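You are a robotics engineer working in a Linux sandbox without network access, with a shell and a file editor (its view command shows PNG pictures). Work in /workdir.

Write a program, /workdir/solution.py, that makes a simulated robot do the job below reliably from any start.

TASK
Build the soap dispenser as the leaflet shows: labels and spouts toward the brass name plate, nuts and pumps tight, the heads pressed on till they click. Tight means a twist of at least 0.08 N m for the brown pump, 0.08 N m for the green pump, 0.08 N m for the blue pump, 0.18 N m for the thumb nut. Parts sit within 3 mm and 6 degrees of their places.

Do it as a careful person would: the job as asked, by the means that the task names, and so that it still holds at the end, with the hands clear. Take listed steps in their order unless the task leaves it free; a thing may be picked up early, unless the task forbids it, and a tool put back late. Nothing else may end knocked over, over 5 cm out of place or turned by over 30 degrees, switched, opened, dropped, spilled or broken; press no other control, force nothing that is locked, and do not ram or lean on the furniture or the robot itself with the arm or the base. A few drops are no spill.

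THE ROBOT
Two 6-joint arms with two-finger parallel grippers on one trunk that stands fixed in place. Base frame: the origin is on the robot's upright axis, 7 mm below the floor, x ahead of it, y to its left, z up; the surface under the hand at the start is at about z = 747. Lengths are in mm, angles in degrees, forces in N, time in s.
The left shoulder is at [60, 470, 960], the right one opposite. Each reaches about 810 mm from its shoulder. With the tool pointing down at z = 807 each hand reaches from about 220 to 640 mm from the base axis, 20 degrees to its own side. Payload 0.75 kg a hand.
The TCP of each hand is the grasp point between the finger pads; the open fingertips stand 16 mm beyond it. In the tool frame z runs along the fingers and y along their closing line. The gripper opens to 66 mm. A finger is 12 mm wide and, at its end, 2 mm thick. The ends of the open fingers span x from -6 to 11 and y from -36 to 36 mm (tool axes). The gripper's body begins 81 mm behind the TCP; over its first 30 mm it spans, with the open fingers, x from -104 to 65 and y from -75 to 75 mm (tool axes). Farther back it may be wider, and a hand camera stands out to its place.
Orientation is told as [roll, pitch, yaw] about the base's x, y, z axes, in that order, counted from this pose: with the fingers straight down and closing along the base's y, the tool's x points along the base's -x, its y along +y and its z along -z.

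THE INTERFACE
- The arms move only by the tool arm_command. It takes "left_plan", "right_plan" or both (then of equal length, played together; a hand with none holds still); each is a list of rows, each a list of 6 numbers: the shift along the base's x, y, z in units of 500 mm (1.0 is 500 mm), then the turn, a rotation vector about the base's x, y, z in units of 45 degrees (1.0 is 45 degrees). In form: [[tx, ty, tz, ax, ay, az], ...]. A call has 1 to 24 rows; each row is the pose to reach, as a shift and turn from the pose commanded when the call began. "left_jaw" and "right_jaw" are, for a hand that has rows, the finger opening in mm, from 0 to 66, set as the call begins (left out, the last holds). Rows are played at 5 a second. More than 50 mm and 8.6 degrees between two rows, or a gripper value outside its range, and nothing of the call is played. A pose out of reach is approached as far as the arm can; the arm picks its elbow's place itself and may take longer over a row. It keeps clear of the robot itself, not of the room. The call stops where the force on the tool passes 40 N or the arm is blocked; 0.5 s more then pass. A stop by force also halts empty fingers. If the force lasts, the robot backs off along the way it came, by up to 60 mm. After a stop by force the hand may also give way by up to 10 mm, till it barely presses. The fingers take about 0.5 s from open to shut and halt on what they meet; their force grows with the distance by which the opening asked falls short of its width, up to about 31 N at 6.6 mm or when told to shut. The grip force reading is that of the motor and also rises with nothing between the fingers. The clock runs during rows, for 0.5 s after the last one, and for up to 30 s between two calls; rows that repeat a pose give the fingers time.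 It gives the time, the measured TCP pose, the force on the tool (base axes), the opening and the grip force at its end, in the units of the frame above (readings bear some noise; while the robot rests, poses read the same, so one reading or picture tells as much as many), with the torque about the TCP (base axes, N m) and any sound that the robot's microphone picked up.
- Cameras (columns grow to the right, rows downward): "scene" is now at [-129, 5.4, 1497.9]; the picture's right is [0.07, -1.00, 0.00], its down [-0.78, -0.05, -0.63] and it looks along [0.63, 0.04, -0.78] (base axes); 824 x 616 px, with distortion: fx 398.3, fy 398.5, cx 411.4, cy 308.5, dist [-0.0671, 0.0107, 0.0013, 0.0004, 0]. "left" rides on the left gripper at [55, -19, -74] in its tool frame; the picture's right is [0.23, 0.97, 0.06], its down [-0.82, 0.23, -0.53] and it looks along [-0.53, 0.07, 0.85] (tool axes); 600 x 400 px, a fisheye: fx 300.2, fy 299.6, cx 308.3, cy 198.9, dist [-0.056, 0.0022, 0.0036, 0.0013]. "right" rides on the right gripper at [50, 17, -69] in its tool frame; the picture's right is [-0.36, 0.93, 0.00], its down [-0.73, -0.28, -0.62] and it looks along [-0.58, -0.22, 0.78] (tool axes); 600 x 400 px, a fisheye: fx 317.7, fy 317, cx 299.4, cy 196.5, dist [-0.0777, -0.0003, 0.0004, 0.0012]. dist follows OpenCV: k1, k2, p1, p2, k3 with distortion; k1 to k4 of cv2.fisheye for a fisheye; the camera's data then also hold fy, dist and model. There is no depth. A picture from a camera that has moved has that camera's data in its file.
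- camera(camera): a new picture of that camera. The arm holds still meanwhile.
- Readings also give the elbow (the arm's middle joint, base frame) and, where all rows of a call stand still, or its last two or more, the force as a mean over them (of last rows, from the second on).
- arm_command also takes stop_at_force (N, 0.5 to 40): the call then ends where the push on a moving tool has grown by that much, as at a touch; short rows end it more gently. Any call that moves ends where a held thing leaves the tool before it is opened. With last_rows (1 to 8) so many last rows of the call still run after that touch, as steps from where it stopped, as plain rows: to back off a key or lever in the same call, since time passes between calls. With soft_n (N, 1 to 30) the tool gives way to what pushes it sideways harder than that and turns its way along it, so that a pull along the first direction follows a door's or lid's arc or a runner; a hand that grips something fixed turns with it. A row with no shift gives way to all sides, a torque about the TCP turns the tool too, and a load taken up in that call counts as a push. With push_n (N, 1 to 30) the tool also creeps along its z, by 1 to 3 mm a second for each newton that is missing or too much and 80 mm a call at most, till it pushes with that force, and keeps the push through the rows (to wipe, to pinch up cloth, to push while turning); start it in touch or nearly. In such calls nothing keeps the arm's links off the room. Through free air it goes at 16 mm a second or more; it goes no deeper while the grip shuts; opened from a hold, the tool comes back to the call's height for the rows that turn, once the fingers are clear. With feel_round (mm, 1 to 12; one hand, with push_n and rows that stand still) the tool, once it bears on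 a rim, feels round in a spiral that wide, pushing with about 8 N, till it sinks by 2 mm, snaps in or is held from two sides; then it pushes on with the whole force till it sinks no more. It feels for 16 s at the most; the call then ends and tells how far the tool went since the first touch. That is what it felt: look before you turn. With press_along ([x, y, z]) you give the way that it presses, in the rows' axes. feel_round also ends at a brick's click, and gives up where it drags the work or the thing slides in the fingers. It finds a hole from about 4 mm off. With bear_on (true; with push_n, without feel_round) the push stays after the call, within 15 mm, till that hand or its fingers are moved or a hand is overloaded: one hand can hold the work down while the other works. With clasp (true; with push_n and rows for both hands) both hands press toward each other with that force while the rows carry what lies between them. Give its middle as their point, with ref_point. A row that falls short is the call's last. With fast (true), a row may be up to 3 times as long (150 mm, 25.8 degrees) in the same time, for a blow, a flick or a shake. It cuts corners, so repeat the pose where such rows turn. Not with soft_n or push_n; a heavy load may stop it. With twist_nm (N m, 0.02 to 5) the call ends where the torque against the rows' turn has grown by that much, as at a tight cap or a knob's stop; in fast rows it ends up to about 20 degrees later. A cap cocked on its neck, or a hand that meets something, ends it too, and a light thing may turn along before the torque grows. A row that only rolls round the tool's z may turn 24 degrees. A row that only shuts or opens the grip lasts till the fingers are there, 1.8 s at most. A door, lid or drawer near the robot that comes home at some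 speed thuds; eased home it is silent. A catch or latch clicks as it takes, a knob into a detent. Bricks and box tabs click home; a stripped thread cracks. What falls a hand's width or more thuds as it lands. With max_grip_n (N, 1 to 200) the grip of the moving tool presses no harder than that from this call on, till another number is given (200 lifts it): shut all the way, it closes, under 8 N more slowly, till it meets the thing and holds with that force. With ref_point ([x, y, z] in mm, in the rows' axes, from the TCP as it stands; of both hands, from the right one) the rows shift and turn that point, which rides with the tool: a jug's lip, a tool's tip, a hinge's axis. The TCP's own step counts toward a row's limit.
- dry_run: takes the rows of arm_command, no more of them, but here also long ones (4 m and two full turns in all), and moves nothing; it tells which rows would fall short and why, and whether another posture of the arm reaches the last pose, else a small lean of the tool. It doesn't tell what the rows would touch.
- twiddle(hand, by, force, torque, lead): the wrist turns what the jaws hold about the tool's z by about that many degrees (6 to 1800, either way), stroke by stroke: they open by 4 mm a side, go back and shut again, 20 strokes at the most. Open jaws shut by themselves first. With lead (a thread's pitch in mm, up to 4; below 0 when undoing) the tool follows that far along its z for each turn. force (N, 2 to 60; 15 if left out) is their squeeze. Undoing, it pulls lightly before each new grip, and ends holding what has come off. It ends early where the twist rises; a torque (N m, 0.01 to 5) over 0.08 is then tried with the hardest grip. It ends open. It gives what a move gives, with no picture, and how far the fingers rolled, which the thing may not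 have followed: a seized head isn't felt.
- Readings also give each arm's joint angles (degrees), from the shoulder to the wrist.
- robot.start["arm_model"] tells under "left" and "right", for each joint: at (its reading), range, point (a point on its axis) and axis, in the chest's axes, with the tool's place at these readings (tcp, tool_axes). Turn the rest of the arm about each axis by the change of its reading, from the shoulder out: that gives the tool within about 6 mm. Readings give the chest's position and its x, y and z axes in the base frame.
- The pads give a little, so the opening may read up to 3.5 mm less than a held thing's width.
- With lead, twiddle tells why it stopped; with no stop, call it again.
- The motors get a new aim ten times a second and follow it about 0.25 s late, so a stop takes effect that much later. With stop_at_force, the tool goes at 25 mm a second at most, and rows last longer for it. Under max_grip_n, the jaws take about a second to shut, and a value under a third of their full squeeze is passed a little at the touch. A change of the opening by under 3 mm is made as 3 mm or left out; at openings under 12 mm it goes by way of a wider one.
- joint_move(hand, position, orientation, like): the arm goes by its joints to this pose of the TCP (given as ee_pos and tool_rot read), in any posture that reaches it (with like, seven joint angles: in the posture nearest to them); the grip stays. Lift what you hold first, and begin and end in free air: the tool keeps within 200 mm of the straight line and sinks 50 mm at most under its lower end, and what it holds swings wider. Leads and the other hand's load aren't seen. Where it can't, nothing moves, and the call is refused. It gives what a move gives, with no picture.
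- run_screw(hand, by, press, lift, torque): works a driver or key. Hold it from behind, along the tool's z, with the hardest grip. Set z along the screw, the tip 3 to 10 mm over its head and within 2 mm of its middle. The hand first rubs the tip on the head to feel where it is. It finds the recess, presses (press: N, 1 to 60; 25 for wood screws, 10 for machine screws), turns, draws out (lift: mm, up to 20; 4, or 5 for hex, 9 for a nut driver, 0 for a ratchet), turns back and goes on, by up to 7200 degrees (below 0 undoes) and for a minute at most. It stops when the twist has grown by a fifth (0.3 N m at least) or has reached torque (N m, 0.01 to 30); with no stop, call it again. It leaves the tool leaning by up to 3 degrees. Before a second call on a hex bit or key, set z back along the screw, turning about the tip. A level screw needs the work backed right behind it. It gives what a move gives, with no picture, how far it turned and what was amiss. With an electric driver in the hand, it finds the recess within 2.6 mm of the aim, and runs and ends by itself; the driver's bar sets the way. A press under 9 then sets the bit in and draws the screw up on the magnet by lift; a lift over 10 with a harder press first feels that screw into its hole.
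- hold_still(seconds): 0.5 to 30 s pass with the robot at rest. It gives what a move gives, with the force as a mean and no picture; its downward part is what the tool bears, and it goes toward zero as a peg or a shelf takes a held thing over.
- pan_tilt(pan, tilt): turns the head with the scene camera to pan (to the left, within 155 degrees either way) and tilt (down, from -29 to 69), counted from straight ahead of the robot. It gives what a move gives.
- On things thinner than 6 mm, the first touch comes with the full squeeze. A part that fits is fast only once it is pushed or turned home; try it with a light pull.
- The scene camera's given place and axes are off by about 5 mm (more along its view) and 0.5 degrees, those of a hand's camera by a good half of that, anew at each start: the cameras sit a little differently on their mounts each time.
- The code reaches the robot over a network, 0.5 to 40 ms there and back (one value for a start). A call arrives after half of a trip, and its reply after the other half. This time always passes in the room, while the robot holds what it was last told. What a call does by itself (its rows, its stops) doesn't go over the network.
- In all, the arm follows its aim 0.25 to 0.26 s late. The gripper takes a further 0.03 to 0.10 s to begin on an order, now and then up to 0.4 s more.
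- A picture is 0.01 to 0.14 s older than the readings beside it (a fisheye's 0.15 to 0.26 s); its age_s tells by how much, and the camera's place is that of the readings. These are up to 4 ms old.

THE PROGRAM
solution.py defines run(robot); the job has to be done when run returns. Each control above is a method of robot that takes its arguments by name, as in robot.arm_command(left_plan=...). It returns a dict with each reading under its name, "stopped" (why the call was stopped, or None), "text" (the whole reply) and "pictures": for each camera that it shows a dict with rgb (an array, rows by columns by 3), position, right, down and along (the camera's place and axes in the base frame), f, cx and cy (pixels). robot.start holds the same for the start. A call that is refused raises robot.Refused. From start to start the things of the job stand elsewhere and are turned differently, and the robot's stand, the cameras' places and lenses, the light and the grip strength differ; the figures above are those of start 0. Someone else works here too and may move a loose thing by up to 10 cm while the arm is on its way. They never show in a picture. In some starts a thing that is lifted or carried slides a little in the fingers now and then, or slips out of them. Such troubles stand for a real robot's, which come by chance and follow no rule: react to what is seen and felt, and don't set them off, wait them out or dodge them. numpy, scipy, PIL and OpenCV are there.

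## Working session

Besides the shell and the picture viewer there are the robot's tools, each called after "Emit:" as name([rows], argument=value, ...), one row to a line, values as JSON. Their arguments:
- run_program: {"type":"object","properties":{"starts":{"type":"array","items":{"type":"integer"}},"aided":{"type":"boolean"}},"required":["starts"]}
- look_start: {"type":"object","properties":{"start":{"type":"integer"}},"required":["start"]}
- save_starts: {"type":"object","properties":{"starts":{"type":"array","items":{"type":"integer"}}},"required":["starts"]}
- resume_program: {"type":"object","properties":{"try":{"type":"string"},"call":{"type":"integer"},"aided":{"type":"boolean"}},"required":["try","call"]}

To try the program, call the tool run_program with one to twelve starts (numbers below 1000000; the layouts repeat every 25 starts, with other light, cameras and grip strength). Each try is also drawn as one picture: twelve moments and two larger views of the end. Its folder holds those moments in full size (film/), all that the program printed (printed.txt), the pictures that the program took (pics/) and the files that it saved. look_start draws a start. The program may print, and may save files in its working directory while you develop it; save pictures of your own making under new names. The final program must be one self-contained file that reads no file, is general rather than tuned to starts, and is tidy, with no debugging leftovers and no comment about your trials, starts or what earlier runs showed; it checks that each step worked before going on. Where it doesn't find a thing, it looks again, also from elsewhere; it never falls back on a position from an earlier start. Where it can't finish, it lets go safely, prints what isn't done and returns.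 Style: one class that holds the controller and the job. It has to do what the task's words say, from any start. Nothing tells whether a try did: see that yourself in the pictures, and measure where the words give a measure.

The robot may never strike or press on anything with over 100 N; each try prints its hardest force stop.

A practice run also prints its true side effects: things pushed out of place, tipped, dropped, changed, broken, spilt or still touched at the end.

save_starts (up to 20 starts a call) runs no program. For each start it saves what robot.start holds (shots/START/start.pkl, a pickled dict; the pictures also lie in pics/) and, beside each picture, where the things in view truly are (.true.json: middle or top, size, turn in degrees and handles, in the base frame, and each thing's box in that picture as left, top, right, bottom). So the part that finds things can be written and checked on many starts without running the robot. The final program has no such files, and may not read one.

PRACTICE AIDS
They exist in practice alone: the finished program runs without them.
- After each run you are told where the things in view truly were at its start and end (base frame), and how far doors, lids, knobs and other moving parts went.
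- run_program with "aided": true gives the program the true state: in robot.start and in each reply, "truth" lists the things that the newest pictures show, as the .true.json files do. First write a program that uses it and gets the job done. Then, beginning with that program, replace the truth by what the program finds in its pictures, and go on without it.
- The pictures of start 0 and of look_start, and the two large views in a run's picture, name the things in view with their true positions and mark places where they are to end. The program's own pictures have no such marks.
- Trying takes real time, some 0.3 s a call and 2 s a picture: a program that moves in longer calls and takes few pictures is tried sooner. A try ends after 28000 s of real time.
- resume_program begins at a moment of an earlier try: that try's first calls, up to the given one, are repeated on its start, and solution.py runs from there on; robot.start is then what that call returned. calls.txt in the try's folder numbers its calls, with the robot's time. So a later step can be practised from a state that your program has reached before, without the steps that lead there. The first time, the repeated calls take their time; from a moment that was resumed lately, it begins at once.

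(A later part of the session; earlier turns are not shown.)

```bash
cd /workdir && cat src/80*.py; cat mk.sh build.sh dry.sh lg ex/job.py
```

```text
    # Bringing the base within reach. The hands have to come straight down on it.

    def stretch(self, poses):
        """The longest span from shoulder to wrist that the work takes, for each pose of the base."""
        wrists = carry(poses, np.r_[grid(POCKETS, [0], [230]), grid(POSTS, [0], [190])] + Z * HAND)
        return np.min([length(wrists - arm.root.pose[:3, 3]) for arm in self.arms], 0).max(-1)

    def sweep(self, site):
        """The solids that the base passes through on its way to a site."""
        steps = np.linspace(0, gap(site, self.base.pose), 6)
        return np.concatenate([placed(FINISHED, pose) for pose in nudge(self.base.pose, steps)])

    def in_way(self, thing, sweep):
        return self.distance(thing, sweep) < min(16, self.distance(thing, sweep[:1]) - 3)

    def hindrance(self, thing, solids):
        """The cost of taking a thing past these solids and the room's own."""
        return self.access(thing, np.r_[self.obstacles(*self.things[1:]), solids])

    def stuck(self):
        """The parts that can't be cleared away while the base stands where it does."""
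        base = placed(self.base.shape.solids, self.base.pose, 3)
        return [self.bar] + [part for part in self.loose_parts() if self.hindrance(part, base) > 9]

    def choose_site(self):
        """The nearest place to slide the base to, where it leaves room for everything else."""
        steps = grid(range(-300, 301, 10), range(-300, 301, 10), [0])
        steps = steps[np.argsort(length(steps))]
        sites, outline = shift(steps) @ self.base.pose, hull(self.base, self.base.pose)[:, :3]
        fixed, stuck = self.obstacles(self.base, *self.loose_parts())[1:], self.stuck()
        best = Record(site=None, cost=np.inf)
        for step, site, stretch in zip(steps, sites, self.stretch(sites)):
            cost = step.any() + length(step) / 100 + max(stretch - 575, 0) / 12
            if cost > best.cost or stretch > (588 if step.any() else 594):
                continue
            track, sweep = outline + np.linspace(0, step, 8)[:, None], self.sweep(site)
            room, overhang = clearance(fixed, track).min(-1), np.mean(self.footing(track) < -0.3, -1)
            if (room.min() < min(14, room[0] - 3) or overhang[-1] > max(overhang[0], 0.1)
                    or any(self.in_way(thing, sweep) for thing in stuck + [self.stand])):
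                continue
            cost += 3 * np.exp(-room[-1] / 20) + sum(self.in_way(part, sweep)
                                                     for part in self.loose_parts())
            if cost < best.cost and all(self.hindrance(thing, placed(FINISHED, site, 3)) < 9
                                        for thing in stuck):
                best = Record(site=site, cost=cost)
        if best.site is None:
            raise RuntimeError("there is no place within reach for the base")
        return best.site

    def clear_site(self):
        """Moves the parts that the base would run into, or that it or the stand would wall in."""
        sweep, stuck = self.sweep(self.site), self.stuck()
        walls = np.r_[placed(FINISHED, self.site, 3), placed(self.stand.shape.solids, self.home, 3)]
        self.reserved = [sweep, placed(FINISHED, self.site, 15)]
        for part in self.loose_parts():
            if all(part is not other for other in stuck) and (
                    self.in_way(part, sweep) or self.hindrance(part, walls) > 5):
                self.set_aside(part)
        self.restore_stand()

    def slide(self):
        """Drags the base, which is too heavy to lift, a stretch toward its site."""
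        base, step = self.base, gap(self.site, self.base.pose)[:3]
        goal = shift(step / np.ceil(length(step) / 80)) @ base.pose
        move = self.plan(base, goal[None], base.grips)
        if not move:
            return self.set_aside(self.blocker(base, ()), base)
        arm, held = move.arm, self.grasp(base, move)
        self.play(arm, self.line(arm, shift(8 * unit(step)) @ goal @ invert(held), 5))
        self.push(arm, arm.joints, 0)
        base.pose = nudge(base.pose, gap(self.tool(arm) @ held, base.pose) * (1, 1, 0, 0, 0, 1))
        self.loosen(base, (3, 3, 0, 0, 0, 3))
        arm.haven = self.tool(arm)[:3, 3] + move.way_out.shifts[-1]
        self.let_go(arm)

    def place_base(self):
        for _ in range(10):
            self.read_mark(self.base)
            self.site = self.choose_site()
            self.note("site", self.base.pose[:3, 3], self.site[:3, 3], self.stretch(self.base.pose))
            self.clear_site()
            if length(gap(self.site, self.base.pose)[:3]) < 6:
                self.reserved = self.reserved[1:]
                return
            self.slide()
        raise RuntimeError("the base doesn't come within reach")

    # Mounting a part

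    def target(self, thing, height=0):
        """The pose this high over a part's seat, in line with the part that carries it."""
        seat = thing.seat.copy()
        if thing.support:
            level = seat[2, 3] - thing.support.seat[2, 3]
            seat[:2, 3] = carry(thing.support.pose, Z * level)[:2]
        return self.base.pose @ shift(Z * height) @ seat

    def miss(self, thing, tip=ROOM):
        return gap(self.pose(thing) @ tip, self.target(thing) @ tip)

    def fetch(self, thing):
        """Brings a part over its seat, by way of other spots if no single grip can do that."""
        for _ in range(5):
            self.read_mark(self.base)
            (self.read_mark if thing.kind == "bottle" else self.find)(thing)
            self.site = self.base.pose
            move = self.plan(thing, self.site @ self.seats(thing),
                             [grip for grip in thing.grips if grip.final], rise=thing.fitting.rise)
            if move:
                arm, thing.seat = move.arm, invert(self.site) @ move.goal
                self.pick(thing, move)
                over = self.holding(arm, self.target(thing, thing.fitting.rise))
                self.check_hold(arm)
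                self.travel(arm, self.solve(arm, over))
                self.confirm(arm, self.base, self.site)
                return arm
            self.set_aside(thing)
        raise RuntimeError(f"no grip brings the {thing.name} to its place")

    def check_hold(self, arm):
        thing = arm.load
        stray = gap(invert(thing.pose) @ shift(11 * Z), arm.grip.pose @ shift(11 * Z))
        if length(stray * (1, 1, 0.6, 0.5, 0.5, 0.2)) > thing.fitting.slip or not thing.trust:
            self.note("stray", stray)
            raise RuntimeError(f"the {thing.name} has slid in the fingers")

    def line_up(self, arm, gate, offset):
        """Brings the load down to a gate in shrinking steps, looking after each one."""
        def goal(height):
            return self.holding(arm, shift(offset) @ self.target(thing, gate.entry + height))
        thing = arm.load
        if self.miss(thing)[2] > gate.entry + 20:
            self.settle(arm, goal(20), 3, 10)
        for _ in range(9):
            self.look(arm)
            self.check_hold(arm)
            *sideways, height = self.miss(thing, gate.tip)[:3] - offset - Z * gate.entry
            self.note("line", np.r_[sideways, height], self.miss(thing)[3:])
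            if height < 5.5 and length(sideways) < gate.tolerance:
                return
            if height < 4:
                self.trim(arm, goal(height), thing.pose @ gate.tip)
            else:
                self.glide(arm, goal(max(0.55 * height, 2.5)), 3)

    def lower(self, arm, height, offset=0 * Z):
        goal = self.holding(arm, shift(offset) @ self.target(arm.load, height))
        self.play(arm, self.line(arm, goal, 2))

    def sink(self, arm, gate, offset):
        """Lowers the load into a gate, and tells whether it went in."""
        self.lower(arm, gate.entry - 6.5, offset)
        self.look(arm)
        self.note("sunk", self.miss(arm.load), self.reading[f"{arm.name}_force"])
        return self.miss(arm.load)[2] < gate.entry - 3

    def start_thread(self, arm, gate, offset):
        """Sets a nut on its stud and turns it. A light pull tells whether it has caught."""
        thing = arm.load
        self.lower(arm, thing.fitting.rest - 3, offset)
        self.note("set", self.miss(thing))
        self.roll(arm, STROKE, pitch=thing.fitting.pitch, twist_nm=0.2)
        before = self.tool(arm)
        self.play(arm, self.line(arm, shift(9 * Z) @ before, 3))
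        caught = gap(self.tool(arm), before)[2] < 4
        self.note("pulled", gap(self.tool(arm), before), self.reading[f"{arm.name}_force"])
        if caught:
            self.push(arm, arm.joints, 0)
        else:
            self.roll(arm, -STROKE)
        return caught

    def press(self, arm, thing, joints, limit):
        """Pushes a head down ever harder, and tells whether it clicked."""
        clicks = self.clicks
        for force in range(12, limit + 1, 4):
            self.push(arm, joints, force)
            self.note("push", force, self.reading[f"{arm.name}_force"], self.tool(arm)[:3, 3])
            if self.clicks > clicks:
                thing.fast = True
                break
        self.push(arm, arm.joints, 0)
        return thing.fast

    def start_head(self, arm, gate, offset):
        """Presses a head as hard as the grip allows, and tells whether it is on its stem."""
        thing = arm.load
        self.lower(arm, gate.entry - 4, offset)
        self.note("set", self.miss(thing))
        if self.press(arm, thing, arm.joints, 24):
            return True
        self.look(arm)
        miss = self.miss(thing)
        self.note("pressed", miss)
        return length(miss[:2]) < 1.2 and miss[2] < gate.entry

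    def mount(self, thing):
        arm, fitting = self.fetch(thing), thing.fitting
        enter = dict(nut=self.start_thread, head=self.start_head).get(thing.kind, self.sink)
        if thing.kind == "nut":
            self.roll(arm, -STROKE)
            thing.seat = thing.seat @ turn(Z, self.miss(thing)[5])
        for gate in fitting.gates:
            for attempt in range(6):
                offset = self.random.normal(0, 0.8 * (attempt > 1), 3) * (1, 1, 0)
                self.line_up(arm, gate, offset)
                if enter(arm, gate, offset):
                    break
                self.glide(arm, self.holding(arm, self.target(thing, gate.entry + 15)), 4)
            else:
                raise RuntimeError(f"the {thing.name} won't go in")
        if enter == self.sink:
            self.lower(arm, fitting.rest)
        rest = invert(self.base.pose) @ self.target(thing, fitting.rest)
        self.release(arm, rest, (1, 1, 1, 0.5, 0.5, 1.5), self.base)

    # Fastening a part

    def over(self, arm, thing, level):
        """The tool pose, at its present roll, with the pads on a part's axis at this level."""
        axis = self.target(thing) @ shift(Z * (level + 11))
        axis[:2, 3] = carry(self.pose(thing), 8 * Z)[:2]
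        return axis @ turn(Z, heading((invert(axis) @ self.tool(arm))[:3, 1]) - 90) @ DOWN

    def come_over(self, thing, jaw):
        """Brings the handier arm upright over a mounted part."""
        tool = self.target(thing, 75) @ DOWN
        postures = [np.r_[self.solve(arm, tool)[:5], 0] for arm in self.arms]
        choice = np.argmin(strain(np.array(postures)) + [arm.parked / 2 for arm in self.arms])
        arm, joints = self.arms[choice], postures[choice]
        arm.grip, joints[5] = thing.grips[0], arm.joints[5]
        self.travel(arm, joints, jaw)
        self.confirm(arm, thing, self.pose(thing))
        return arm

    def twist(self, arm):
        return -np.dot(self.reading[f"{arm.name}_wrist_torque"], self.read_tool(arm.name)[:3, 2])

    def torque_up(self, arm, torque):
        """Turns on in small steps, and tells whether the twist has passed the torque."""
        twists = []
        for _ in range(12):
            self.roll(arm, arm.joints[5] + arm.lag[5] + 1.5, 2)
            twists.append(self.twist(arm))
            if len(twists) > 1 and np.mean(twists[-2:]) > torque + 0.11:
                break
        self.note("twists", (1000 * np.array(twists)).astype(int), arm.joints[5])
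        return np.mean(twists[-2:]) > torque + 0.06

    def tighten(self, thing):
        """Screws a nut or pump down stroke by stroke, till it is tight."""
        fitting, arm = thing.fitting, self.come_over(thing, thing.grips[0].jaw)
        height = np.clip(self.miss(thing)[2], 0, fitting.rest)
        self.settle(arm, self.over(arm, thing, height + 28), 2)
        for _ in range(int(1.5 * fitting.rest / fitting.pitch) + 3):
            self.roll(arm, -STROKE)
            self.confirm(arm, thing, self.pose(thing))
            height = np.clip(self.miss(thing)[2], 0, fitting.rest)
            self.settle(arm, self.over(arm, thing, height + 8.5), 1, 4)
            self.shut(arm, thing)
            start = arm.joints[5]
            stopped = self.roll(arm, STROKE, 14, fitting.pitch, twist_nm=0.1)
            self.note("stroke", height, arm.joints[5], stopped, self.miss(thing), self.opening(arm))
            sunk = min(height, fitting.pitch * (arm.joints[5] - start) / 360)
            thing.pose = shift(-Z * sunk) @ thing.pose
            self.loosen(thing, (0.4, 0.4, 0.6 * fitting.pitch, 0.5, 0.5, 0))
            if thing.support:
                self.loosen(thing.support, (0.4, 0.4, 0, 0, 0, 2))
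            thing.fast = stopped and self.torque_up(arm, fitting.torque)
            if thing.fast:
                return self.let_go(arm)
            self.jaw(arm, arm.grip.jaw)
        raise RuntimeError(f"the {thing.name} doesn't come tight")

    def press_home(self, thing):
        """Presses a stiff head on with the shut fingertips."""
        arm = self.come_over(thing, 30)
        for level in (55, 45):
            self.settle(arm, self.over(arm, thing, level) @ shift(-3.6 * X), 1, 5)
            self.look(arm)
        self.jaw(arm, 6)
        self.play(arm, self.line(arm, self.over(arm, thing, 30) @ shift(-3.6 * X), 2))
        clicked = self.press(arm, thing, arm.joints, 40)
        self.loosen(thing, (0.5, 0.5, 8, 1, 1, 2))
        self.retreat(arm)
        self.let_go(arm)
        if not clicked:
            raise RuntimeError(f"the {thing.name} didn't click")

    def seated(self, thing):
        """Looks whether a part sits in its place."""
        for _ in range(3):
            if thing.fit <= GOOD_FIT:
                self.examine(thing)
        miss = self.miss(thing)
        self.note("seated", thing, miss, int(100 * thing.fit), int(100 * thing.trust))
        return thing.trust > 0 and length(miss[:3]) < 3.5 and length(miss[3:]) < 6

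    def install(self, thing):
        if not thing.mounted:
            self.mount(thing)
        if thing.fitting.pitch:
            self.tighten(thing)
        elif thing.kind == "head" and not thing.fast:
            self.press_home(thing)
        thing.done = self.seated(thing)

    # The job

    def recover(self):
        """Gets the hands free and clear after a mishap."""
        for arm in self.arms:
            if arm.load and self.opening(arm) < 5:
                thing, arm.load = arm.load, None
                place = self.pose(thing)[:3, 3] * (1, 1, 0)
                self.assume(thing, self.table.pose @ shift(place) @ thing.rests[0],
                            (30, 30, 0.3, 0.2, 0.2, 15), under=self.table)
                thing.trust = 0
            if not arm.load and arm.grip:
                self.push(arm, arm.joints, 0)
                self.jaw(arm, arm.grip.jaw)
            self.retreat(arm)
            if arm.load:
                self.set_aside(arm.load)

    def attempt(self, step, *arguments):
        """Does a step, starting it afresh after a mishap, and tells whether it worked."""
        for retry in range(7):
            try:
                if retry:
                    self.recover()
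                step(*arguments)
                return True
            except (RuntimeError, LookupError, self.robot.Refused) as trouble:
                print(f"Trouble: {trouble}")
                self.note("trouble")
        return False

    def build(self):
        if (self.home is not None or self.attempt(self.survey)) and (
                any(part.mounted for part in self.parts) or self.attempt(self.place_base)):
            for part in self.parts:
                if part.done:
                    continue
                self.note("begin", part)
                if not self.attempt(self.install, part):
                    break
        for step in (self.recover, self.restore_stand, self.overview):
            self.attempt(step)
        missing = [part.name for part in self.parts if not part.done]
        print("Not done: " + ", ".join(missing) if missing else "The dispenser is built.")


def run(robot):
    Dispenser(robot).build()
#!/bin/bash
# mk.sh experiment.py [checkpoint.pkl]
cd /workdir && ./build.sh && { sed '/^def run(robot):/,$d' main.py; cat dev/wrap.py; echo "RESUME = '$2'"; cat ex/common.py $1; } > solution.py && python -m py_compile solution.py
[ -n "$2" ] && python -c "import pickle;print('call',pickle.load(open('$2','rb'))[0])"
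true
#!/bin/bash
cd /workdir && cat src/[0-9]*.py > main.py
#!/bin/bash
cd /workdir; ./build.sh; export OMP_NUM_THREADS=1 OPENBLAS_NUM_THREADS=1
python dev/dry.py ${1:-0} $(seq 0 2 24) > /tmp/a.txt 2>&1 &  python dev/dry.py ${1:-0} $(seq 1 2 24) > /tmp/b.txt 2>&1; wait; cat /tmp/a.txt /tmp/b.txt | sort -n > /tmp/dry.txt
#!/bin/bash
# lg run_start [from] [to] : log without routine lines
awk -v a=${2:-0} -v b=${3:-99999} '{ if (match($0,/^\[[0-9]+\]/)) n=substr($0,2,RLENGTH-2)+0; if (n>=a && n<=b) print }' /workdir/runs/$1/dev.txt | tr -s ' ' | sed 's/; the commanded pose is now the measured one//' | cut -c1-${W:-170}
def experiment(d):
    d.build()
    if d.robot.truth: d.verdict()
```

```bash
cd /workdir && ls . dev ex runs | head -150; cat dev/dry.py dev/util.py; cat dev/wrap*.py
```

```text
.:
__pycache__
build.sh
cams.py
crop.py
dev
dry.sh
e
ex
lg
main.py
mk.sh
mont.py
pics
runs
shots
show.sh
solution.py
src
start0
tab.py
v

dev:
__pycache__
ba.py
ba_g.py
calls.py
cams.pkl
col.pkl
col.py
col2.py
dims.py
dry.py
ed.py
ff.py
fin.json
fin_out.json
fit.py
fr.py
geo.py
kin.py
kin2.py
models.py
par.json
plot.py
rob.py
shotcams.pkl
t1.py
t10.py
t11.py
t12.py
t13.py
t14.py
t15.py
t15b.py
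t16.py
t17.py
t18.py
t19.py
t2.py
t20.py
t21.py
t22.py
t23.py
t24.py
t25.py
t3.py
t4.py
t5.py
t6.py
t7.py
t8.py
t9.py
util.py
wrap.py

ex:
common.py
e1.py
e10.py
e11.py
e12.py
e13.py
e2.py
e3.py
e4.py
e5.py
e6.py
e7.py
e8.py
e9.py
job.py
survey.py

runs:
002_start1
004_start1
005_start17
005_start4
006_start10
007_start10
007_start36
008_start10
009_start4
010_start4
011_start4
012_start0
013_start0
014_start0
015_start0
016_start0
017_start0
018_start0
019_start0
020_start0
021_start0
022_start0
023_start0
024_start0
025_start1
025_start2
025_start3
025_start4
025_start5
025_start6
026_start10
026_start11
026_start12
026_start13
026_start14
026_start15
026_start16
026_start17
026_start6
026_start7
026_start8
026_start9
027_start0
028_start0
029_start0
030_start0
031_start0
031_start11
031_start12
031_start18
031_start19
031_start20
031_start21
from util import *
import traceback
class Dry(Dispenser):
    def note(s,w,*a):
        if w=='move': s.out.append(f"{short(a[0])}{a[1].name[0]}{a[2]:.1f}"); s.moves+=1
        if w=='site': s.out.append(f'site{(a[1]-a[0])[:2].round()}')
        if w=='trouble': s.out.append('TROUBLE('+str(sys.exc_info()[1])+')')
    def look(s,arm=None):
        s.looks+=1
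        for t in s.things: t.fit=.8
    def play(s,arm,path,jaw=None,force=None,**o):
        arm.joints=np.array(path[-1]); s.rows+=len(path)+3.5
        if force is not None and force.any(): s.clicks+=1
        if jaw is not None: s.reading[arm.name+'_opening']=jaw
        return False
    def roll(s,arm,angle,*a,**o): arm.joints=np.r_[arm.joints[:5],min(angle,160)]; return True
    def jaw(s,arm,o): s.reading[arm.name+'_opening']=o or arm.grip.width-1
    def twist(s,arm): return .4
    def seated(s,t): return True
    def start_thread(s,*a): return True
if __name__=='__main__':
  import io,contextlib
  for i in map(int,sys.argv[2:]):
    d=surveyed(i); d.__class__=Dry; d.out=[]; d.looks=d.rows=d.moves=0; d.robot=Record(Refused=KeyError); d.random=np.random.default_rng(int(sys.argv[1])); t0=time.time()
    for t in [d.base]+d.bottles: t.votes[0]+=1000
    with contextlib.redirect_stdout(io.StringIO()):
        try: d.build()
        except Exception: d.out.append(traceback.format_exc())
    print(i,'OK' if all(t.done for t in d.parts) else 'FAIL',f'cpu {time.time()-t0:.0f} moves {d.moves} rows {d.rows:.0f}',' '.join(d.out)[:700],flush=True)
    topmap(d,f'/tmp/top{i}.png')
import sys; sys.path.insert(0,'/workdir')
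from main import *
import pickle,json,os,glob,time
np.set_printoptions(precision=2,suppress=True,linewidth=200)
def rtool(o,h):
    T=shift(o[h+'_ee_pos']); T[:3,:3]=Rotation.from_euler('xyz',o[h+'_tool_rot'],degrees=True).as_matrix(); return T@DOWN
def kind_of(n):
    for k,v in [('base','base'),('bottle','bottle'),('lock','bar'),('nut','nut'),('head','head'),('stand','stand'),('pump','pump'),('rest','rest'),('leaflet','leaflet')]:
        if k in n: return v
def colour_of(n): return {'brown':BROWN,'green':GREEN,'blue':BLUE}.get(n.split()[0])
def true_pose(t,yaw=None):
    k=kind_of(t['name']); c=np.array(t['centre']); z=c[2]-t['size'][2]/2; yaw=t['yaw'] if yaw is None else yaw
    if k=='pump' and t['tilt']>45: return shift(c)@turn(Z,yaw)@turn(Y,90)@shift(Z*31)
    if k=='pump': return shift(c+Z*31)
    return shift([c[0],c[1],z])@turn(Z,yaw)@shift(Y*11.5*(k=='head'))
def shot_truth(i):
    out={}
    for c in ['scene','left','right']:
        for t in json.load(open(f'/workdir/shots/{i}/pics/000_{c}.true.json'))['things']:
            if kind_of(t['name']): out[(t['name'],tuple(t['centre']))]=t
    return list(out.values())
def shape_of(t):
    k=kind_of(t['name']); c=colour_of(t['name'])
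    return dict(base=make_base,bar=make_bar,stand=make_stand,nut=make_nut,bottle=lambda:make_bottle(c),pump=lambda:make_pump(c),head=lambda:make_head(c),leaflet=make_leaflet)[k]()
PAL=np.array([(150,190,210),(255,255,255),(255,0,255),(110,80,80),(0,0,0),(0,255,255),(0,140,255),(0,0,180),(0,180,0),(255,60,0)],np.uint8)
def paintmap(v):
    im=PAL[np.where(v.paints[TABLE]>0,0,v.paints.argmax(0))]; im[(v.paints[BROWN]>0)&(v.paints[WOOD]>0)]=(80,80,255); im[v.paints.max(0)<=0]=(128,128,128); return im
def overlay(d,v,S=1.5,gamma=.75):
    im=cv2.resize((255*(v.image[...,::-1]/255)**gamma).astype(np.uint8),None,fx=S,fy=S,interpolation=cv2.INTER_CUBIC)
    for t in d.known():
        P=d.pose(t); b=visible(v,t.shape,P,d.screens(v,t))
        if not len(b.edges): continue
        uv=trace(v,b.edges,P)[1]
        for p in uv: cv2.circle(im,tuple(((p+.5)*S*16-8).astype(int)),12,(0,0,255) if not t.trust else (0,255,255),-1,cv2.LINE_AA,4)
        cv2.putText(im,f'{t.fit:.2f}',tuple((uv.min(0)*S).astype(int)),0,.4,(255,0,255))
    return im
def compare(d,truth,shiftz=True):
    out=[]; E=[]
    for t in d.things:
        c=[u for u in truth if kind_of(u['name'])==t.kind and (t.kind=='nut' or colour_of(u['name']) in(None,t.paint))]
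        if not c: continue
        if not t.found: out.append(f'{t.name}:MISSING'); continue
        P=d.pose(t); c.sort(key=lambda u:length(np.array(u['centre'])-P[:3,3])); u=c[0]
        if t.kind=='pump': e=np.r_[carry(P,-31*Z)-u['centre'],0]
        elif t.kind=='leaflet': e=np.r_[carry(P,[0,96.5,132.5])-u['centre'],(heading(P[:3,0])-u['yaw']+180)%360-180]
        else:
            g=gap(P,true_pose(u)); m={'nut':1e-9,'bar':180,'stand':180}.get(t.kind,360); e=np.r_[g[:3],(g[5]+m/2)%m-m/2]
        E.append((t,e))
    med=np.median([e[:3] for t,e in E],0) if E else 0
    return out,med,[(t,e-np.r_[med,0]) for t,e in E]
def short(t):
    w=t.name.split(); return {'brown':'r','green':'g','blue':'b','first':'1','second':'2'}.get(w[0],'')+{'bottle':'B','pump':'P','head':'H','nut':'N','leaflet':'lf','base':'base','stand':'st','bar':'bar'}[w[-1]]+':'
def upgrade(d):
    new=Dispenser(Record(start=pickle.load(open('/workdir/shots/0/start.pkl','rb'))))
    for a,b in zip(d.frames+d.arms,new.frames+new.arms):
        for k,v in vars(b).items():
            if k not in vars(a) or k in('grips','shape','fitting','places','rests'): setattr(a,k,v)
    for k,v in vars(new).items(): vars(d).setdefault(k,v)
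    d.parts=d.bottles+[d.bar]+d.nuts+d.pumps+d.heads
    for b,p,h in zip(d.bottles,d.pumps,d.heads): p.support,h.support=b,p
    if d.home is None and d.ceiling==70:
        d.home=d.stand.pose; d.fixtures=np.r_[d.fixtures,placed(BAR_REST,d.bar.pose)]
        for t in d.things: t.trust=t.trust or .7
def load(path):
    n,truth,state=pickle.load(open(path if path[0]=='/' else f'/workdir/runs/{path}','rb'))
    d=Dispenser.__new__(Dispenser); vars(d).update(state); upgrade(d)
    return d,truth
def topmap(d,path='/workdir/v/a.png',extra=(),S=.8):
    W,H=int(1500*S),int(900*S); im=np.full((H,W,3),255,np.uint8)
    px=lambda p:(int((750-p[1])*S),int((900-p[0])*S))
    for c,b in zip(d.cells,d.bare): cv2.circle(im,px(c),int(7*S),(200,235,245) if b>.3 else (200,200,200) if b<-.3 else (245,245,245),-1)
    for a in d.arms: cv2.circle(im,px(a.shoulder[:3,3]),int(555*S),(0,200,0)); cv2.circle(im,px(a.shoulder[:3,3]),8,(0,0,0),-1); cv2.circle(im,px(d.tool(a)[:3,3]),6,(0,0,255),2)
    for t in d.known():
        P=d.pose(t); sk=t.shape.skin; pts=carry(P,sk[:,:3])
        for i in np.argsort(pts[:,2]): cv2.circle(im,px(pts[i]),2,[int(v) for v in PAL[int(sk[i,7])]*.9],-1)
        cv2.putText(im,short(t),px(P[:3,3]),0,.4,(0,0,0))
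    for p in extra: cv2.circle(im,px(p),2,(0,0,255),-1)
    cv2.imwrite(path,im)
def picture(f):
    p=json.load(open(f[:-3]+'json')); p['rgb']=cv2.imread(f)[...,::-1].copy(); return p
class Replay:
    """serves the logged replies and pictures of a run"""
    def __init__(s,run):
        s.log=pickle.load(open(f'/workdir/runs/{run}/log.pkl','rb')); s.pics=sorted(f for f in glob.glob(f'/workdir/runs/{run}/pics/*.png') if '/000_' not in f)
        s.pics.sort(key=lambda f:int(os.path.basename(f).split('_')[0]))
        k=sum(l[1]=='camera' for l in s.log); s.pics=s.pics[-k:]
        n=int(run.split('start')[1]); f=f'/workdir/runs/{run}/start.pkl'
        s.start=pickle.load(open(f if os.path.exists(f) else f'/workdir/shots/{n}/start.pkl','rb')); s.i=s.j=0
    def __getattr__(s,name):
        def f(**k):
            n,nm,kk,o=s.log[s.i]; s.i+=1
            if nm=='camera': o=dict(o,pictures={kk['camera']:picture(s.pics[s.j])}); s.j+=1
            return o
        return f
def replay(run,cls=Dispenser,d=None,upto=1e9):
    r=Replay(run)
    if d is None: d=cls(r)
    d.robot=r
    while r.i<len(r.log) and r.log[r.i][0]<=upto:
        n,nm,k,o=r.log[r.i]; r.n=n
        if nm=='camera': d.look({a.name:a for a in d.arms}.get(k['camera']))
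        else: d.call(nm)
    return d
def looks(run):
    """{call: loader} for every look of a run"""
    f=open(f'/workdir/runs/{run}/looks.pkl','rb'); L=[]
    while f.peek(1): L.append(pickle.load(f))
    pics=sorted(glob.glob(f'/workdir/runs/{run}/pics/*.png'),key=lambda f:int(os.path.basename(f).split('_')[0]))[-len(L):]
    def get(l,p):
        v=make_view(picture(p)); v.pose=l[2]; appraise(v,l[5]); v.things=l[3]; v.tools=l[4]; v.cam=l[1]
        v.solids={n:placed(shape_of(dict(name=n)).solids,P,.7) for n,P in l[3].items()}
        for i,(T,o) in enumerate(l[4]): v.solids[i]=placed(join(*[moved(b,shift(Y*s*o/2)) for s,b in FINGERS.items()]).solids,T,.7)
        v.screens=lambda name:np.concatenate([s for n,s in v.solids.items() if n!=name])
        return v
    return {l[0]:(lambda l=l,p=p:get(l,p)) for l,p in zip(L,pics)}
def surveyed(i):
    d,truth=load(sorted(glob.glob(f'/workdir/runs/*_start{i}/survey.pkl'))[-1])
    for t in d.things: t.trust=.7
    for a in d.arms: vars(a).setdefault('stiction',np.ones(6))
    return d


# ---- development wrapper (not part of the final program)
import sys, pickle, time, os, traceback
sys.path.insert(0, '/workdir/dev')
np.set_printoptions(precision=1, suppress=True, linewidth=200)


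class Counter:
    def __init__(s, robot, n=0):
        s.r, s.n, s.start, s.Refused, s.truth, s.log = robot, n, robot.start, robot.Refused, {}, []
        s.keep(robot.start)

    def keep(s, o):
        s.seen = o.get('truth', [])
        for t in s.seen:
            key = t['name']
            if 'nut' in key:
                old = [k for k in s.truth if 'nut' in k]
                old.sort(key=lambda k: length(np.subtract(s.truth[k]['centre'], t['centre'])))
                key = 'nut%d' % len(old) if not old or (len(old) < 2 and length(np.subtract(s.truth[old[0]]['centre'], t['centre'])) > 20) else old[0]
            s.truth[key] = t

    def __getattr__(s, name):
        if name.startswith('__'): raise AttributeError(name)
        def f(**k):
            o = getattr(s.r, name)(**k); s.n += 1; s.keep(o)
            s.log.append((s.n, name, {a: b for a, b in k.items()}, {a: b for a, b in o.items() if a != 'pictures'}))
            if o.get('stopped'): print(f'[{s.n}] {name} stopped:', o['stopped'])
            snd = [l for l in o.get('text', '').split('\n') if 'sound' in l or 'heard' in l]
            if snd: print(f'[{s.n}]', *snd)
            return o
        return f


class Dev(Dispenser):
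    def say(s, *a):
        print(f'[{s.robot.n}]', *[np.round(x, 1) if isinstance(x, (float, np.floating)) else x for x in a])

    def note(s, w, *a):
        import util
        if w == 'look':
            v = a[0]; nm = v.arm.name if v.arm else 'scene'
            os.makedirs('o', exist_ok=True)
            cv2.imwrite(f'o/{s.robot.n:04d}.jpg', util.overlay(s, v, 1.5), [cv2.IMWRITE_JPEG_QUALITY, 85])
            pickle.dump((s.robot.n, nm, v.pose, {t.name: s.pose(t) for t in s.known()}, [(s.tool(a), s.opening(a)) for a in s.arms], (v.arm.camera if v.arm else s.scene).tint), open('looks.pkl', 'ab'))
            s.say(nm, ' '.join(f"{util.short(t)}{'?' * (not t.trust)}{t.fit * 100:.0f}" for t in s.known() if t.fit or not t.trust))
        elif w == 'seek':
            if a[2] > .4: s.say('  seek', a[0].name, a[1][:3, 3].round(), (100 * np.array(a[2:])).astype(int))
        elif w == 'begin':
            s.say('BEGIN', a[0].name, 't', s.reading['t']); s.save(util.short(a[0])[:-1])
        elif w == 'trouble':
            s.say('TROUBLE', ' < '.join(f.name for f in traceback.extract_tb(sys.exc_info()[2])[:0:-1])); s.save(f'trouble{s.robot.n}')
        elif w == 'jump':
            s.say('  jump', a[0].name, np.array(a[2:]))
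        else:
            s.say(w, *[x.name if hasattr(x, 'name') else x for x in a])
            t = a[0] if w == 'seated' else ([x.load for x in s.arms if x.load] + [None])[0] if w in ('sunk', 'pressed', 'line') else None
            if t and s.robot.truth: s.say('   truly', s.truly(t))

    def report(s):
        import util
        m, med, E = util.compare(s, list(s.robot.truth.values()))
        s.say('errors', m, 'median', med, ' '.join(f'{util.short(t)}{e}' for t, e in E if abs(e).max() > 2.5))

    def truly(s, t):
        import util
        T = list(s.robot.truth.values()); B = util.true_pose([u for u in T if 'base' in u['name']][0])
        B[:3, :3] = s.base.pose[:3, :3] if length(gap(B, s.base.pose)[3:]) < 1.5 else B[:3, :3]
        c = [u for u in T + s.robot.seen if util.kind_of(u['name']) == t.kind and util.colour_of(u['name']) in (None, t.paint)]
        u = min(c, key=lambda u: length(util.true_pose(u)[:3, 3] - s.pose(t)[:3, 3]))
        g = gap(invert(B) @ util.true_pose(u), t.seat); m = {'nut': 1e-9, 'pump': 1e-9, 'bar': 180}.get(t.kind, 360)
        return np.r_[g[:3], u['tilt'], (g[5] + m / 2) % m - m / 2]

    def verdict(s):
        import util
        E = [(t, s.truly(t)) for t in s.parts if t.mounted]
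        s.say('VERDICT', sum(t.done for t in s.parts), 'done', 'worst', np.max([[length(e[:3]), length(e[3:])] for t, e in E] + [[0, 0]], 0), ' '.join(f'{util.short(t)}{e}' for t, e in E if length(e[:3]) > 2.2 or length(e[3:]) > 3.5))

    def save(s, name):
        r, s.robot = s.robot, None
        rd, s.reading = s.reading, {k: v for k, v in s.reading.items() if k not in ('pictures', 'truth')}
        pickle.dump((r.n, r.truth, vars(s)), open(f'{name}.pkl', 'wb'))
        s.robot, s.reading = r, rd
        s.say('checkpoint', name)


def run(robot):
    t0 = time.time(); out, sys.stdout = sys.stdout, open('dev.txt', 'w', buffering=1)
    if RESUME:
        n, truth, state = pickle.load(open(RESUME, 'rb'))
        d = Dev.__new__(Dev); vars(d).update(state); d.robot = Counter(robot, n); d.robot.truth = truth
        import util; util.upgrade(d)
    else:
        d = Dev(Counter(robot)); pickle.dump(robot.start, open('start.pkl', 'wb'))
    try:
        experiment(d)
    except Exception:
        traceback.print_exc(file=sys.stdout); d.save('crash')
    pickle.dump(d.robot.log, open('log.pkl', 'wb'))
    print('calls', d.robot.n, 'real', round(time.time() - t0), 'sim', d.reading['t'], 'cpu', round(time.process_time())); sys.stdout = out
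```

```bash
cd /workdir; ls runs | tail -20; cat /tmp/dry.txt
```

```text
029_start0
030_start0
031_start0
031_start11
031_start12
031_start18
031_start19
031_start20
031_start21
031_start22
031_start23
031_start24
032_start0
033_start0
034_start0
034_start11
034_start14
034_start20
034_start24
034_start3
0 OK cpu 6 moves 20 rows 3582 site[0. 0.] st:r2.3 2N:r5.3 st:r0.9 rB:l1.1 gB:l0.8 bB:l1.1 bar:l1.8 1N:r2.7 1N:l2.2 2N:l2.0 2N:l1.7 rP:r3.9 gP:r3.3 bP:r4.9 bP:r2.9 rH:l1.6 gH:r2.4 gH:l1.1 bH:r1.9 bH:l1.2
1 FAIL cpu 31 moves 46 rows 5268 site[-120.  -40.] 1N:r1.8 st:r3.3 gP:r5.3 st:r2.0 base:l1.2 site[-50. -20.] base:l0.9 site[0. 0.] rB:l0.8 gB:l0.7 bB:l0.8 bar:l1.5 1N:r1.9 2N:l3.2 2N:l1.6 rP:r7.9 gP:r3.3 bP:r3.1 rH:r29.3 gH:l1.9 bH:l35.4 st:r2.9 rH:r29.2 rH:l6.7 rH:l0.9 gH:l0.8 st:r1.3 st:r1.2 st:r1.1 TROUBLE(the blue head can't be moved) st:r1.1 st:r1.2 st:r1.2 TROUBLE(the blue head can't be moved) st:r1.2 st:r1.1 st:r1.2 TROUBLE(the blue head can't be moved) st:r1.0 st:r1.0 st:r1.1 TROUBLE(the blue head can't be moved) st:r1.1 st:r1.0 st:r1.2 TROUBLE(the blue head can't be moved) st:r1.2 st:r1.0 st:r1.1 TROUBLE(the blue head can't be moved) st:r1.1 st:r1.0 st:r1.1 TROUBLE(the blue head can't be moved) st:r2.0
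2 OK cpu 7 moves 23 rows 3693 site[-50.  50.] st:r3.5 bP:r6.4 st:r2.5 base:l1.3 site[0. 0.] rB:l4.0 rB:l0.7 gB:l0.8 bB:l0.9 bar:l2.0 1N:r2.1 1N:l1.9 2N:r2.2 2N:l1.9 rP:r9.0 rP:r3.0 gP:r4.5 bP:r3.7 rH:r1.7 rH:l1.1 gH:r2.0 gH:l1.3 bH:r2.0 bH:l1.0
3 OK cpu 7 moves 22 rows 3118 site[-30. 200.] bB:l1.9 base:l1.1 site[-10. 150.] base:l0.9 site[-10.  50.] base:l1.0 site[0. 0.] rB:l0.8 gB:l0.7 bB:l0.9 bar:l2.3 1N:l1.7 2N:r2.9 2N:l1.9 rP:r4.7 rP:l4.1 gP:l3.5 bP:r5.8 bP:l3.4 rH:r2.1 rH:l0.9 gH:r1.4 gH:l1.0 bH:r1.9 bH:l1.0
4 FAIL cpu 17 moves 49 rows 5146 site[-20.   0.] st:r2.7 rP:r5.0 bH:r3.9 st:r1.1 base:l1.2 site[0. 0.] rB:l0.8 gB:l0.8 bB:l0.8 bar:l1.6 1N:r1.8 2N:l2.0 rP:r2.9 gP:r8.9 bP:r3.9 rH:r1.6 rH:r1.5 rH:r1.3 rH:r1.3 rH:r1.4 TROUBLE(no grip brings the brown head to its place) rH:r1.4 rH:r1.4 rH:r1.3 rH:r1.3 rH:r1.3 TROUBLE(no grip brings the brown head to its place) rH:r1.3 rH:r1.2 rH:r1.3 rH:r1.4 rH:r1.2 TROUBLE(no grip brings the brown head to its place) rH:r1.3 rH:r1.3 rH:r1.2 rH:r1.2 rH:r1.3 TROUBLE(no grip brings the brown head to its place) rH:r1.3 rH:r1.3 rH:r1.4 rH:r1.3 rH:r1.3 TROUBLE(no grip brings the brown head to its place) rH:r1.4 rH:r1.3 rH:r1.3 rH:r1.3 rH:r1.2 TROUBLE(no grip brings the brown head to its place) rH:r1
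5 FAIL cpu 28 moves 38 rows 4324 site[-70.  30.] 1N:r2.5 st:r2.6 rP:r3.4 st:r1.2 base:r1.3 site[0. 0.] rB:l0.9 gB:l0.9 bB:l1.8 bB:l0.9 bar:l1.7 1N:r2.0 2N:l3.1 2N:l1.5 rP:r3.6 gP:r6.6 bP:r3.8 bH:r4.8 st:r2.3 bH:r1.0 TROUBLE(the brown head can't be moved) bH:r0.9 bH:r1.0 bH:r0.9 TROUBLE(the brown head can't be moved) bH:r0.9 bH:r0.9 bH:r0.9 TROUBLE(the brown head can't be moved) bH:r1.0 bH:r0.9 bH:r1.0 TROUBLE(the brown head can't be moved) bH:r1.0 bH:r0.9 bH:r0.9 TROUBLE(the brown head can't be moved) bH:r1.0 bH:r1.0 bH:r0.8 TROUBLE(the brown head can't be moved) bH:r1.0 bH:r0.8 bH:r1.0 TROUBLE(the brown head can't be moved) st:r0.9
6 OK cpu 9 moves 25 rows 3492 site[ 30. 180.] rB:l1.3 rP:r13.8 st:r2.0 bP:r7.3 st:r0.9 base:l1.3 site[ 20. 110.] base:l1.1 site[10. 50.] base:l1.0 site[0. 0.] rB:l0.8 gB:l0.8 bB:l0.8 bar:l1.9 1N:r2.4 1N:l2.2 2N:l1.9 rP:l5.2 gP:r5.0 gP:l5.0 bP:l4.3 rH:r1.4 rH:l1.2 gH:r1.7 gH:l1.0 bH:r2.0 bH:l1.0
7 OK cpu 7 moves 22 rows 3068 site[-40. -90.] gP:r6.2 base:r1.7 site[-10. -40.] base:r1.2 site[0. 0.] rB:r0.7 gB:l2.8 gB:r1.0 bB:l2.6 bB:r1.0 bar:l3.7 bar:r2.7 1N:r1.7 2N:r1.5 2N:r1.6 rP:r3.8 gP:r4.1 gP:r4.0 gP:r7.4 bP:r3.9 rH:r1.4 rH:r0.8 gH:r0.8 bH:r1.1
8 FAIL cpu 23 moves 48 rows 4486 site[-60. 190.] rB:l1.6 base:r1.6 site[-20. 130.] base:l1.5 site[-20.  50.] base:l1.1 site[0. 0.] rB:l0.8 gB:l0.7 bB:l0.8 bar:l1.6 1N:r2.4 1N:l1.8 2N:r5.2 2N:l1.8 rP:r3.8 gP:r3.6 gP:r2.9 gP:r3.0 gP:r3.0 gP:r3.0 TROUBLE(no grip brings the green pump to its place) gP:r3.1 gP:r3.0 gP:r3.0 gP:r3.0 gP:r3.0 TROUBLE(no grip brings the green pump to its place) gP:r3.0 gP:r3.0 gP:r3.0 gP:r3.0 gP:r3.0 TROUBLE(no grip brings the green pump to its place) gP:r3.0 gP:r3.0 gP:r3.1 gP:r3.1 gP:r3.0 TROUBLE(no grip brings the green pump to its place) gP:r3.0 gP:r3.1 gP:r3.0 gP:r3.1 gP:r3.0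 TROUBLE(no grip brings the green pump to its place) gP:r2.9 gP:r3.0 gP:r3.0 gP:r3.0 gP:r3.0 TROUBLE(no grip brings the gr
9 FAIL cpu 4 moves 0 rows 25 TROUBLE(there is no place within reach for the base) TROUBLE(there is no place within reach for the base) TROUBLE(there is no place within reach for the base) TROUBLE(there is no place within reach for the base) TROUBLE(there is no place within reach for the base) TROUBLE(there is no place within reach for the base) TROUBLE(there is no place within reach for the base)
10 FAIL cpu 22 moves 0 rows 24 TROUBLE(there is no place within reach for the base) TROUBLE(there is no place within reach for the base) TROUBLE(there is no place within reach for the base) TROUBLE(there is no place within reach for the base) TROUBLE(there is no place within reach for the base) TROUBLE(there is no place within reach for the base) TROUBLE(there is no place within reach for the base)
11 OK cpu 6 moves 22 rows 3190 site[0. 0.] rB:r2.1 gB:l2.4 gB:r1.0 bB:l3.2 bB:r0.9 bar:l3.2 bar:r2.1 1N:r1.4 2N:r1.6 2N:r1.5 gP:r4.4 rP:r4.0 rP:r3.5 gP:r4.1 bP:r4.0 rH:r3.4 rH:r1.2 rH:r0.8 gH:r3.2 gH:r0.7 bH:r2.1 bH:r0.7
12 FAIL cpu 29 moves 47 rows 4186 site[-80. 100.] gB:l1.5 st:r2.4 rP:r4.1 rH:r9.6 bH:l2.0 st:r1.0 base:r3.1 site[-40.  40.] base:l1.5 site[0. 0.] rB:l0.9 gB:l0.9 bB:l0.8 bar:l1.8 1N:r1.7 1N:r1.6 1N:r1.5 1N:r1.5 1N:r1.5 TROUBLE(no grip brings the first nut to its place) 1N:r1.4 1N:r1.5 1N:r1.4 1N:r1.4 1N:r1.5 TROUBLE(no grip brings the first nut to its place) 1N:r1.4 1N:r1.5 1N:r1.5 1N:r1.4 1N:r1.4 TROUBLE(no grip brings the first nut to its place) 1N:r1.5 1N:r1.5 1N:r1.5 1N:r1.5 1N:r1.6 TROUBLE(no grip brings the first nut to its place) 1N:r1.5 1N:r1.4 1N:r1.5 1N:r1.5 1N:r1.6 TROUBLE(no grip brings the first nut to its place) 1N:r1.4 1N:r1.5 1N:r1.4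 1N:r1.6 1N:r1.5 TROUBLE(no grip brings the first nut to its place) 1N:r1.4 1
13 OK cpu 9 moves 27 rows 3672 site[ -80. -210.] 1N:r1.7 st:r5.9 rP:r5.9 gH:r1.8 st:r5.1 base:l1.5 site[ -50. -130.] base:r1.3 site[-10. -90.] bH:r1.6 base:r0.9 site[  0. -40.] base:r0.9 site[0. 0.] rB:l1.9 rB:r1.0 gB:l2.1 gB:r0.9 bB:l2.0 bB:r1.1 bar:l3.1 bar:r2.1 1N:r1.5 2N:r1.8 rP:r3.0 gP:r5.3 gP:r3.2 bP:r3.9 rH:r0.7 gH:r0.8 bH:r0.8
14 OK cpu 7 moves 23 rows 3384 site[-10.  90.] rB:l1.5 st:r2.5 rP:r5.8 gB:l2.6 gP:l6.7 st:r1.1 base:l1.4 site[ 0. 40.] base:l1.2 site[0. 0.] rB:l0.9 gB:l0.9 bB:l1.0 bar:l1.9 1N:l1.9 2N:r1.8 2N:l1.9 rP:l4.8 gP:l4.0 bP:l4.4 rH:r1.5 rH:l1.1 gH:l0.9 bH:r2.2 bH:l1.2
15 FAIL cpu 16 moves 49 rows 4916 site[-160.   40.] base:r1.9 site[-70.  50.] base:r1.5 site[-30.  20.] base:l1.3 site[0. 0.] rB:l0.7 gB:l1.8 gB:l0.8 bB:l1.0 bar:l1.7 1N:l3.6 1N:l1.6 2N:r3.8 rP:r3.4 gP:r3.5 bP:r7.1 rH:r1.6 rH:r1.2 rH:r1.1 rH:r1.1 rH:r1.1 TROUBLE(no grip brings the brown head to its place) rH:r1.0 rH:r1.1 rH:r1.1 rH:r1.1 rH:r1.1 TROUBLE(no grip brings the brown head to its place) rH:r1.1 rH:r1.1 rH:r1.0 rH:r1.0 rH:r1.0 TROUBLE(no grip brings the brown head to its place) rH:r1.0 rH:r1.0 rH:r1.1 rH:r1.0 rH:r1.0 TROUBLE(no grip brings the brown head to its place) rH:r1.0 rH:r1.0 rH:r1.1 rH:r1.1 rH:r1.0 TROUBLE(no grip brings the brown head to its place) rH:r1.1 rH:r1.0 rH:r1.0 rH:r1.0 rH:r1.1 TROUBLE(no grip bri
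16 OK cpu 7 moves 25 rows 3721 site[-80.  30.] st:r2.6 rP:r5.6 gP:r4.3 st:r0.8 base:l1.3 site[-30.  10.] base:l1.0 site[0. 0.] rB:l4.3 rB:l0.9 gB:l1.7 bB:l3.1 bB:l0.8 bar:l1.8 1N:l2.1 2N:l2.3 2N:l2.0 rP:r3.3 gP:r3.4 bP:r3.8 bP:r3.1 rH:r2.1 rH:l1.1 gH:r2.0 gH:l1.3 bH:r1.8 bH:l1.3
17 FAIL cpu 12 moves 46 rows 4880 site[ 10. -90.] gP:r3.9 bP:r5.3 base:r1.1 site[  0. -30.] bH:r2.1 base:r0.9 site[0. 0.] rB:l3.8 rB:r1.3 gB:l3.1 gB:r1.1 bB:l3.4 bB:r1.4 bar:l30.9 bar:l5.6 bar:l28.8 bar:l27.1 bar:l6.4 TROUBLE(no grip brings the lock bar to its place) bar:l29.3 bar:l5.5 bar:l29.2 bar:l29.5 bar:l7.1 TROUBLE(no grip brings the lock bar to its place) bar:l30.1 bar:l27.6 bar:l5.8 bar:l31.7 bar:l28.4 TROUBLE(no grip brings the lock bar to its place) bar:l8.0 bar:l30.2 bar:l28.2 bar:l28.7 bar:l7.0 TROUBLE(no grip brings the lock bar to its place) bar:l6.3 bar:l7.8 bar:l6.4 bar:l30.8 bar:l28.2 TROUBLE(no grip brings the lock bar to its place) bar:l6.7 bar:l6.7 bar:l30.0 bar:l28.4 bar:l28.2 TROUBLE(no grip brings the
18 OK cpu 10 moves 27 rows 3738 site[ -30. -170.] 1N:r2.0 st:r2.9 bP:r4.2 st:r1.0 base:r1.5 site[ -20. -110.] base:r1.1 site[-10. -40.] base:r1.0 site[0. 0.] rB:r0.7 gB:l2.6 gB:r1.0 bB:l2.7 bB:r1.1 bar:l3.7 bar:l3.2 bar:r3.1 1N:r1.7 2N:r1.8 rP:r4.2 gP:r3.8 bP:r3.1 rH:r3.4 rH:r0.8 gH:l2.7 gH:r1.7 gH:r0.7 bH:r1.7 bH:r0.9
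19 OK cpu 8 moves 26 rows 3622 site[-60. 150.] rB:l1.7 gB:l2.0 rP:r7.0 st:r2.1 gP:r4.2 gH:l9.6 bH:l2.2 st:r1.1 base:l1.5 site[-40.  90.] base:l1.0 site[-20.  40.] base:l1.1 site[0. 0.] rB:l0.8 gB:l0.7 bB:l0.9 bar:l1.6 1N:r1.4 1N:l1.8 2N:r1.7 2N:l2.0 rP:r3.2 gP:r3.2 bP:r4.5 rH:r2.2 rH:l1.0 gH:l1.2 bH:l0.9
20 OK cpu 6 moves 18 rows 2500 site[-40.  70.] base:l1.1 site[-20.  20.] base:l1.2 site[0. 0.] rB:l0.8 gB:l0.7 bB:l0.8 bar:l2.1 1N:r2.3 1N:l1.8 2N:l2.7 2N:l1.5 rP:l3.8 gP:r3.4 bP:l3.5 rH:l1.9 rH:l0.8 gH:l1.2 bH:l1.5 bH:l0.8
21 FAIL cpu 21 moves 0 rows 32 TROUBLE(there is no place within reach for the base) TROUBLE(there is no place within reach for the base) TROUBLE(there is no place within reach for the base) TROUBLE(there is no place within reach for the base) TROUBLE(there is no place within reach for the base) TROUBLE(there is no place within reach for the base) TROUBLE(there is no place within reach for the base)
22 FAIL cpu 3 moves 0 rows 33 TROUBLE(there is no place within reach for the base) TROUBLE(there is no place within reach for the base) TROUBLE(there is no place within reach for the base) TROUBLE(there is no place within reach for the base) TROUBLE(there is no place within reach for the base) TROUBLE(there is no place within reach for the base) TROUBLE(there is no place within reach for the base)
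23 FAIL cpu 11 moves 48 rows 5066 site[-110. -220.] 2N:r1.5 rH:r2.7 gH:l2.8 base:l2.4 site[ -80. -160.] base:r1.7 site[ -50. -100.] base:r1.1 site[-20. -40.] base:r0.9 site[0. 0.] rB:l2.9 rB:r1.0 gB:l4.1 gB:r1.3 bB:l2.8 bB:r1.4 bar:l28.5 bar:l5.1 bar:l5.7 bar:l27.5 bar:l26.2 TROUBLE(no grip brings the lock bar to its place) bar:l26.8 bar:l7.0 bar:l26.3 bar:l26.5 bar:l27.8 TROUBLE(no grip brings the lock bar to its place) bar:l4.7 bar:l26.8 bar:l26.2 bar:l27.1 bar:l4.9 TROUBLE(no grip brings the lock bar to its place) bar:l26.1 bar:l25.9 bar:l26.5 bar:l4.1 bar:l26.4 TROUBLE(no grip brings the lock bar to its place) bar:l26.7 bar:l27.0 bar:l26.1 bar:l26.4 bar:l27.4 TROUBLE(no grip brings the lock bar to its place) bar:l4.9 bar
24 OK cpu 6 moves 21 rows 3106 site[ -30. -140.] rP:r4.7 rH:r2.0 base:r1.0 site[-20. -60.] base:r0.9 site[0. 0.] rB:l2.4 rB:r0.9 gB:l2.2 gB:r0.9 bB:l3.3 bB:r1.0 bar:l3.0 bar:r1.8 1N:l1.7 1N:r1.9 2N:r1.6 rP:r2.8 gP:r3.6 bP:r2.9 rH:r0.6 gH:r1.0 bH:r0.7
```

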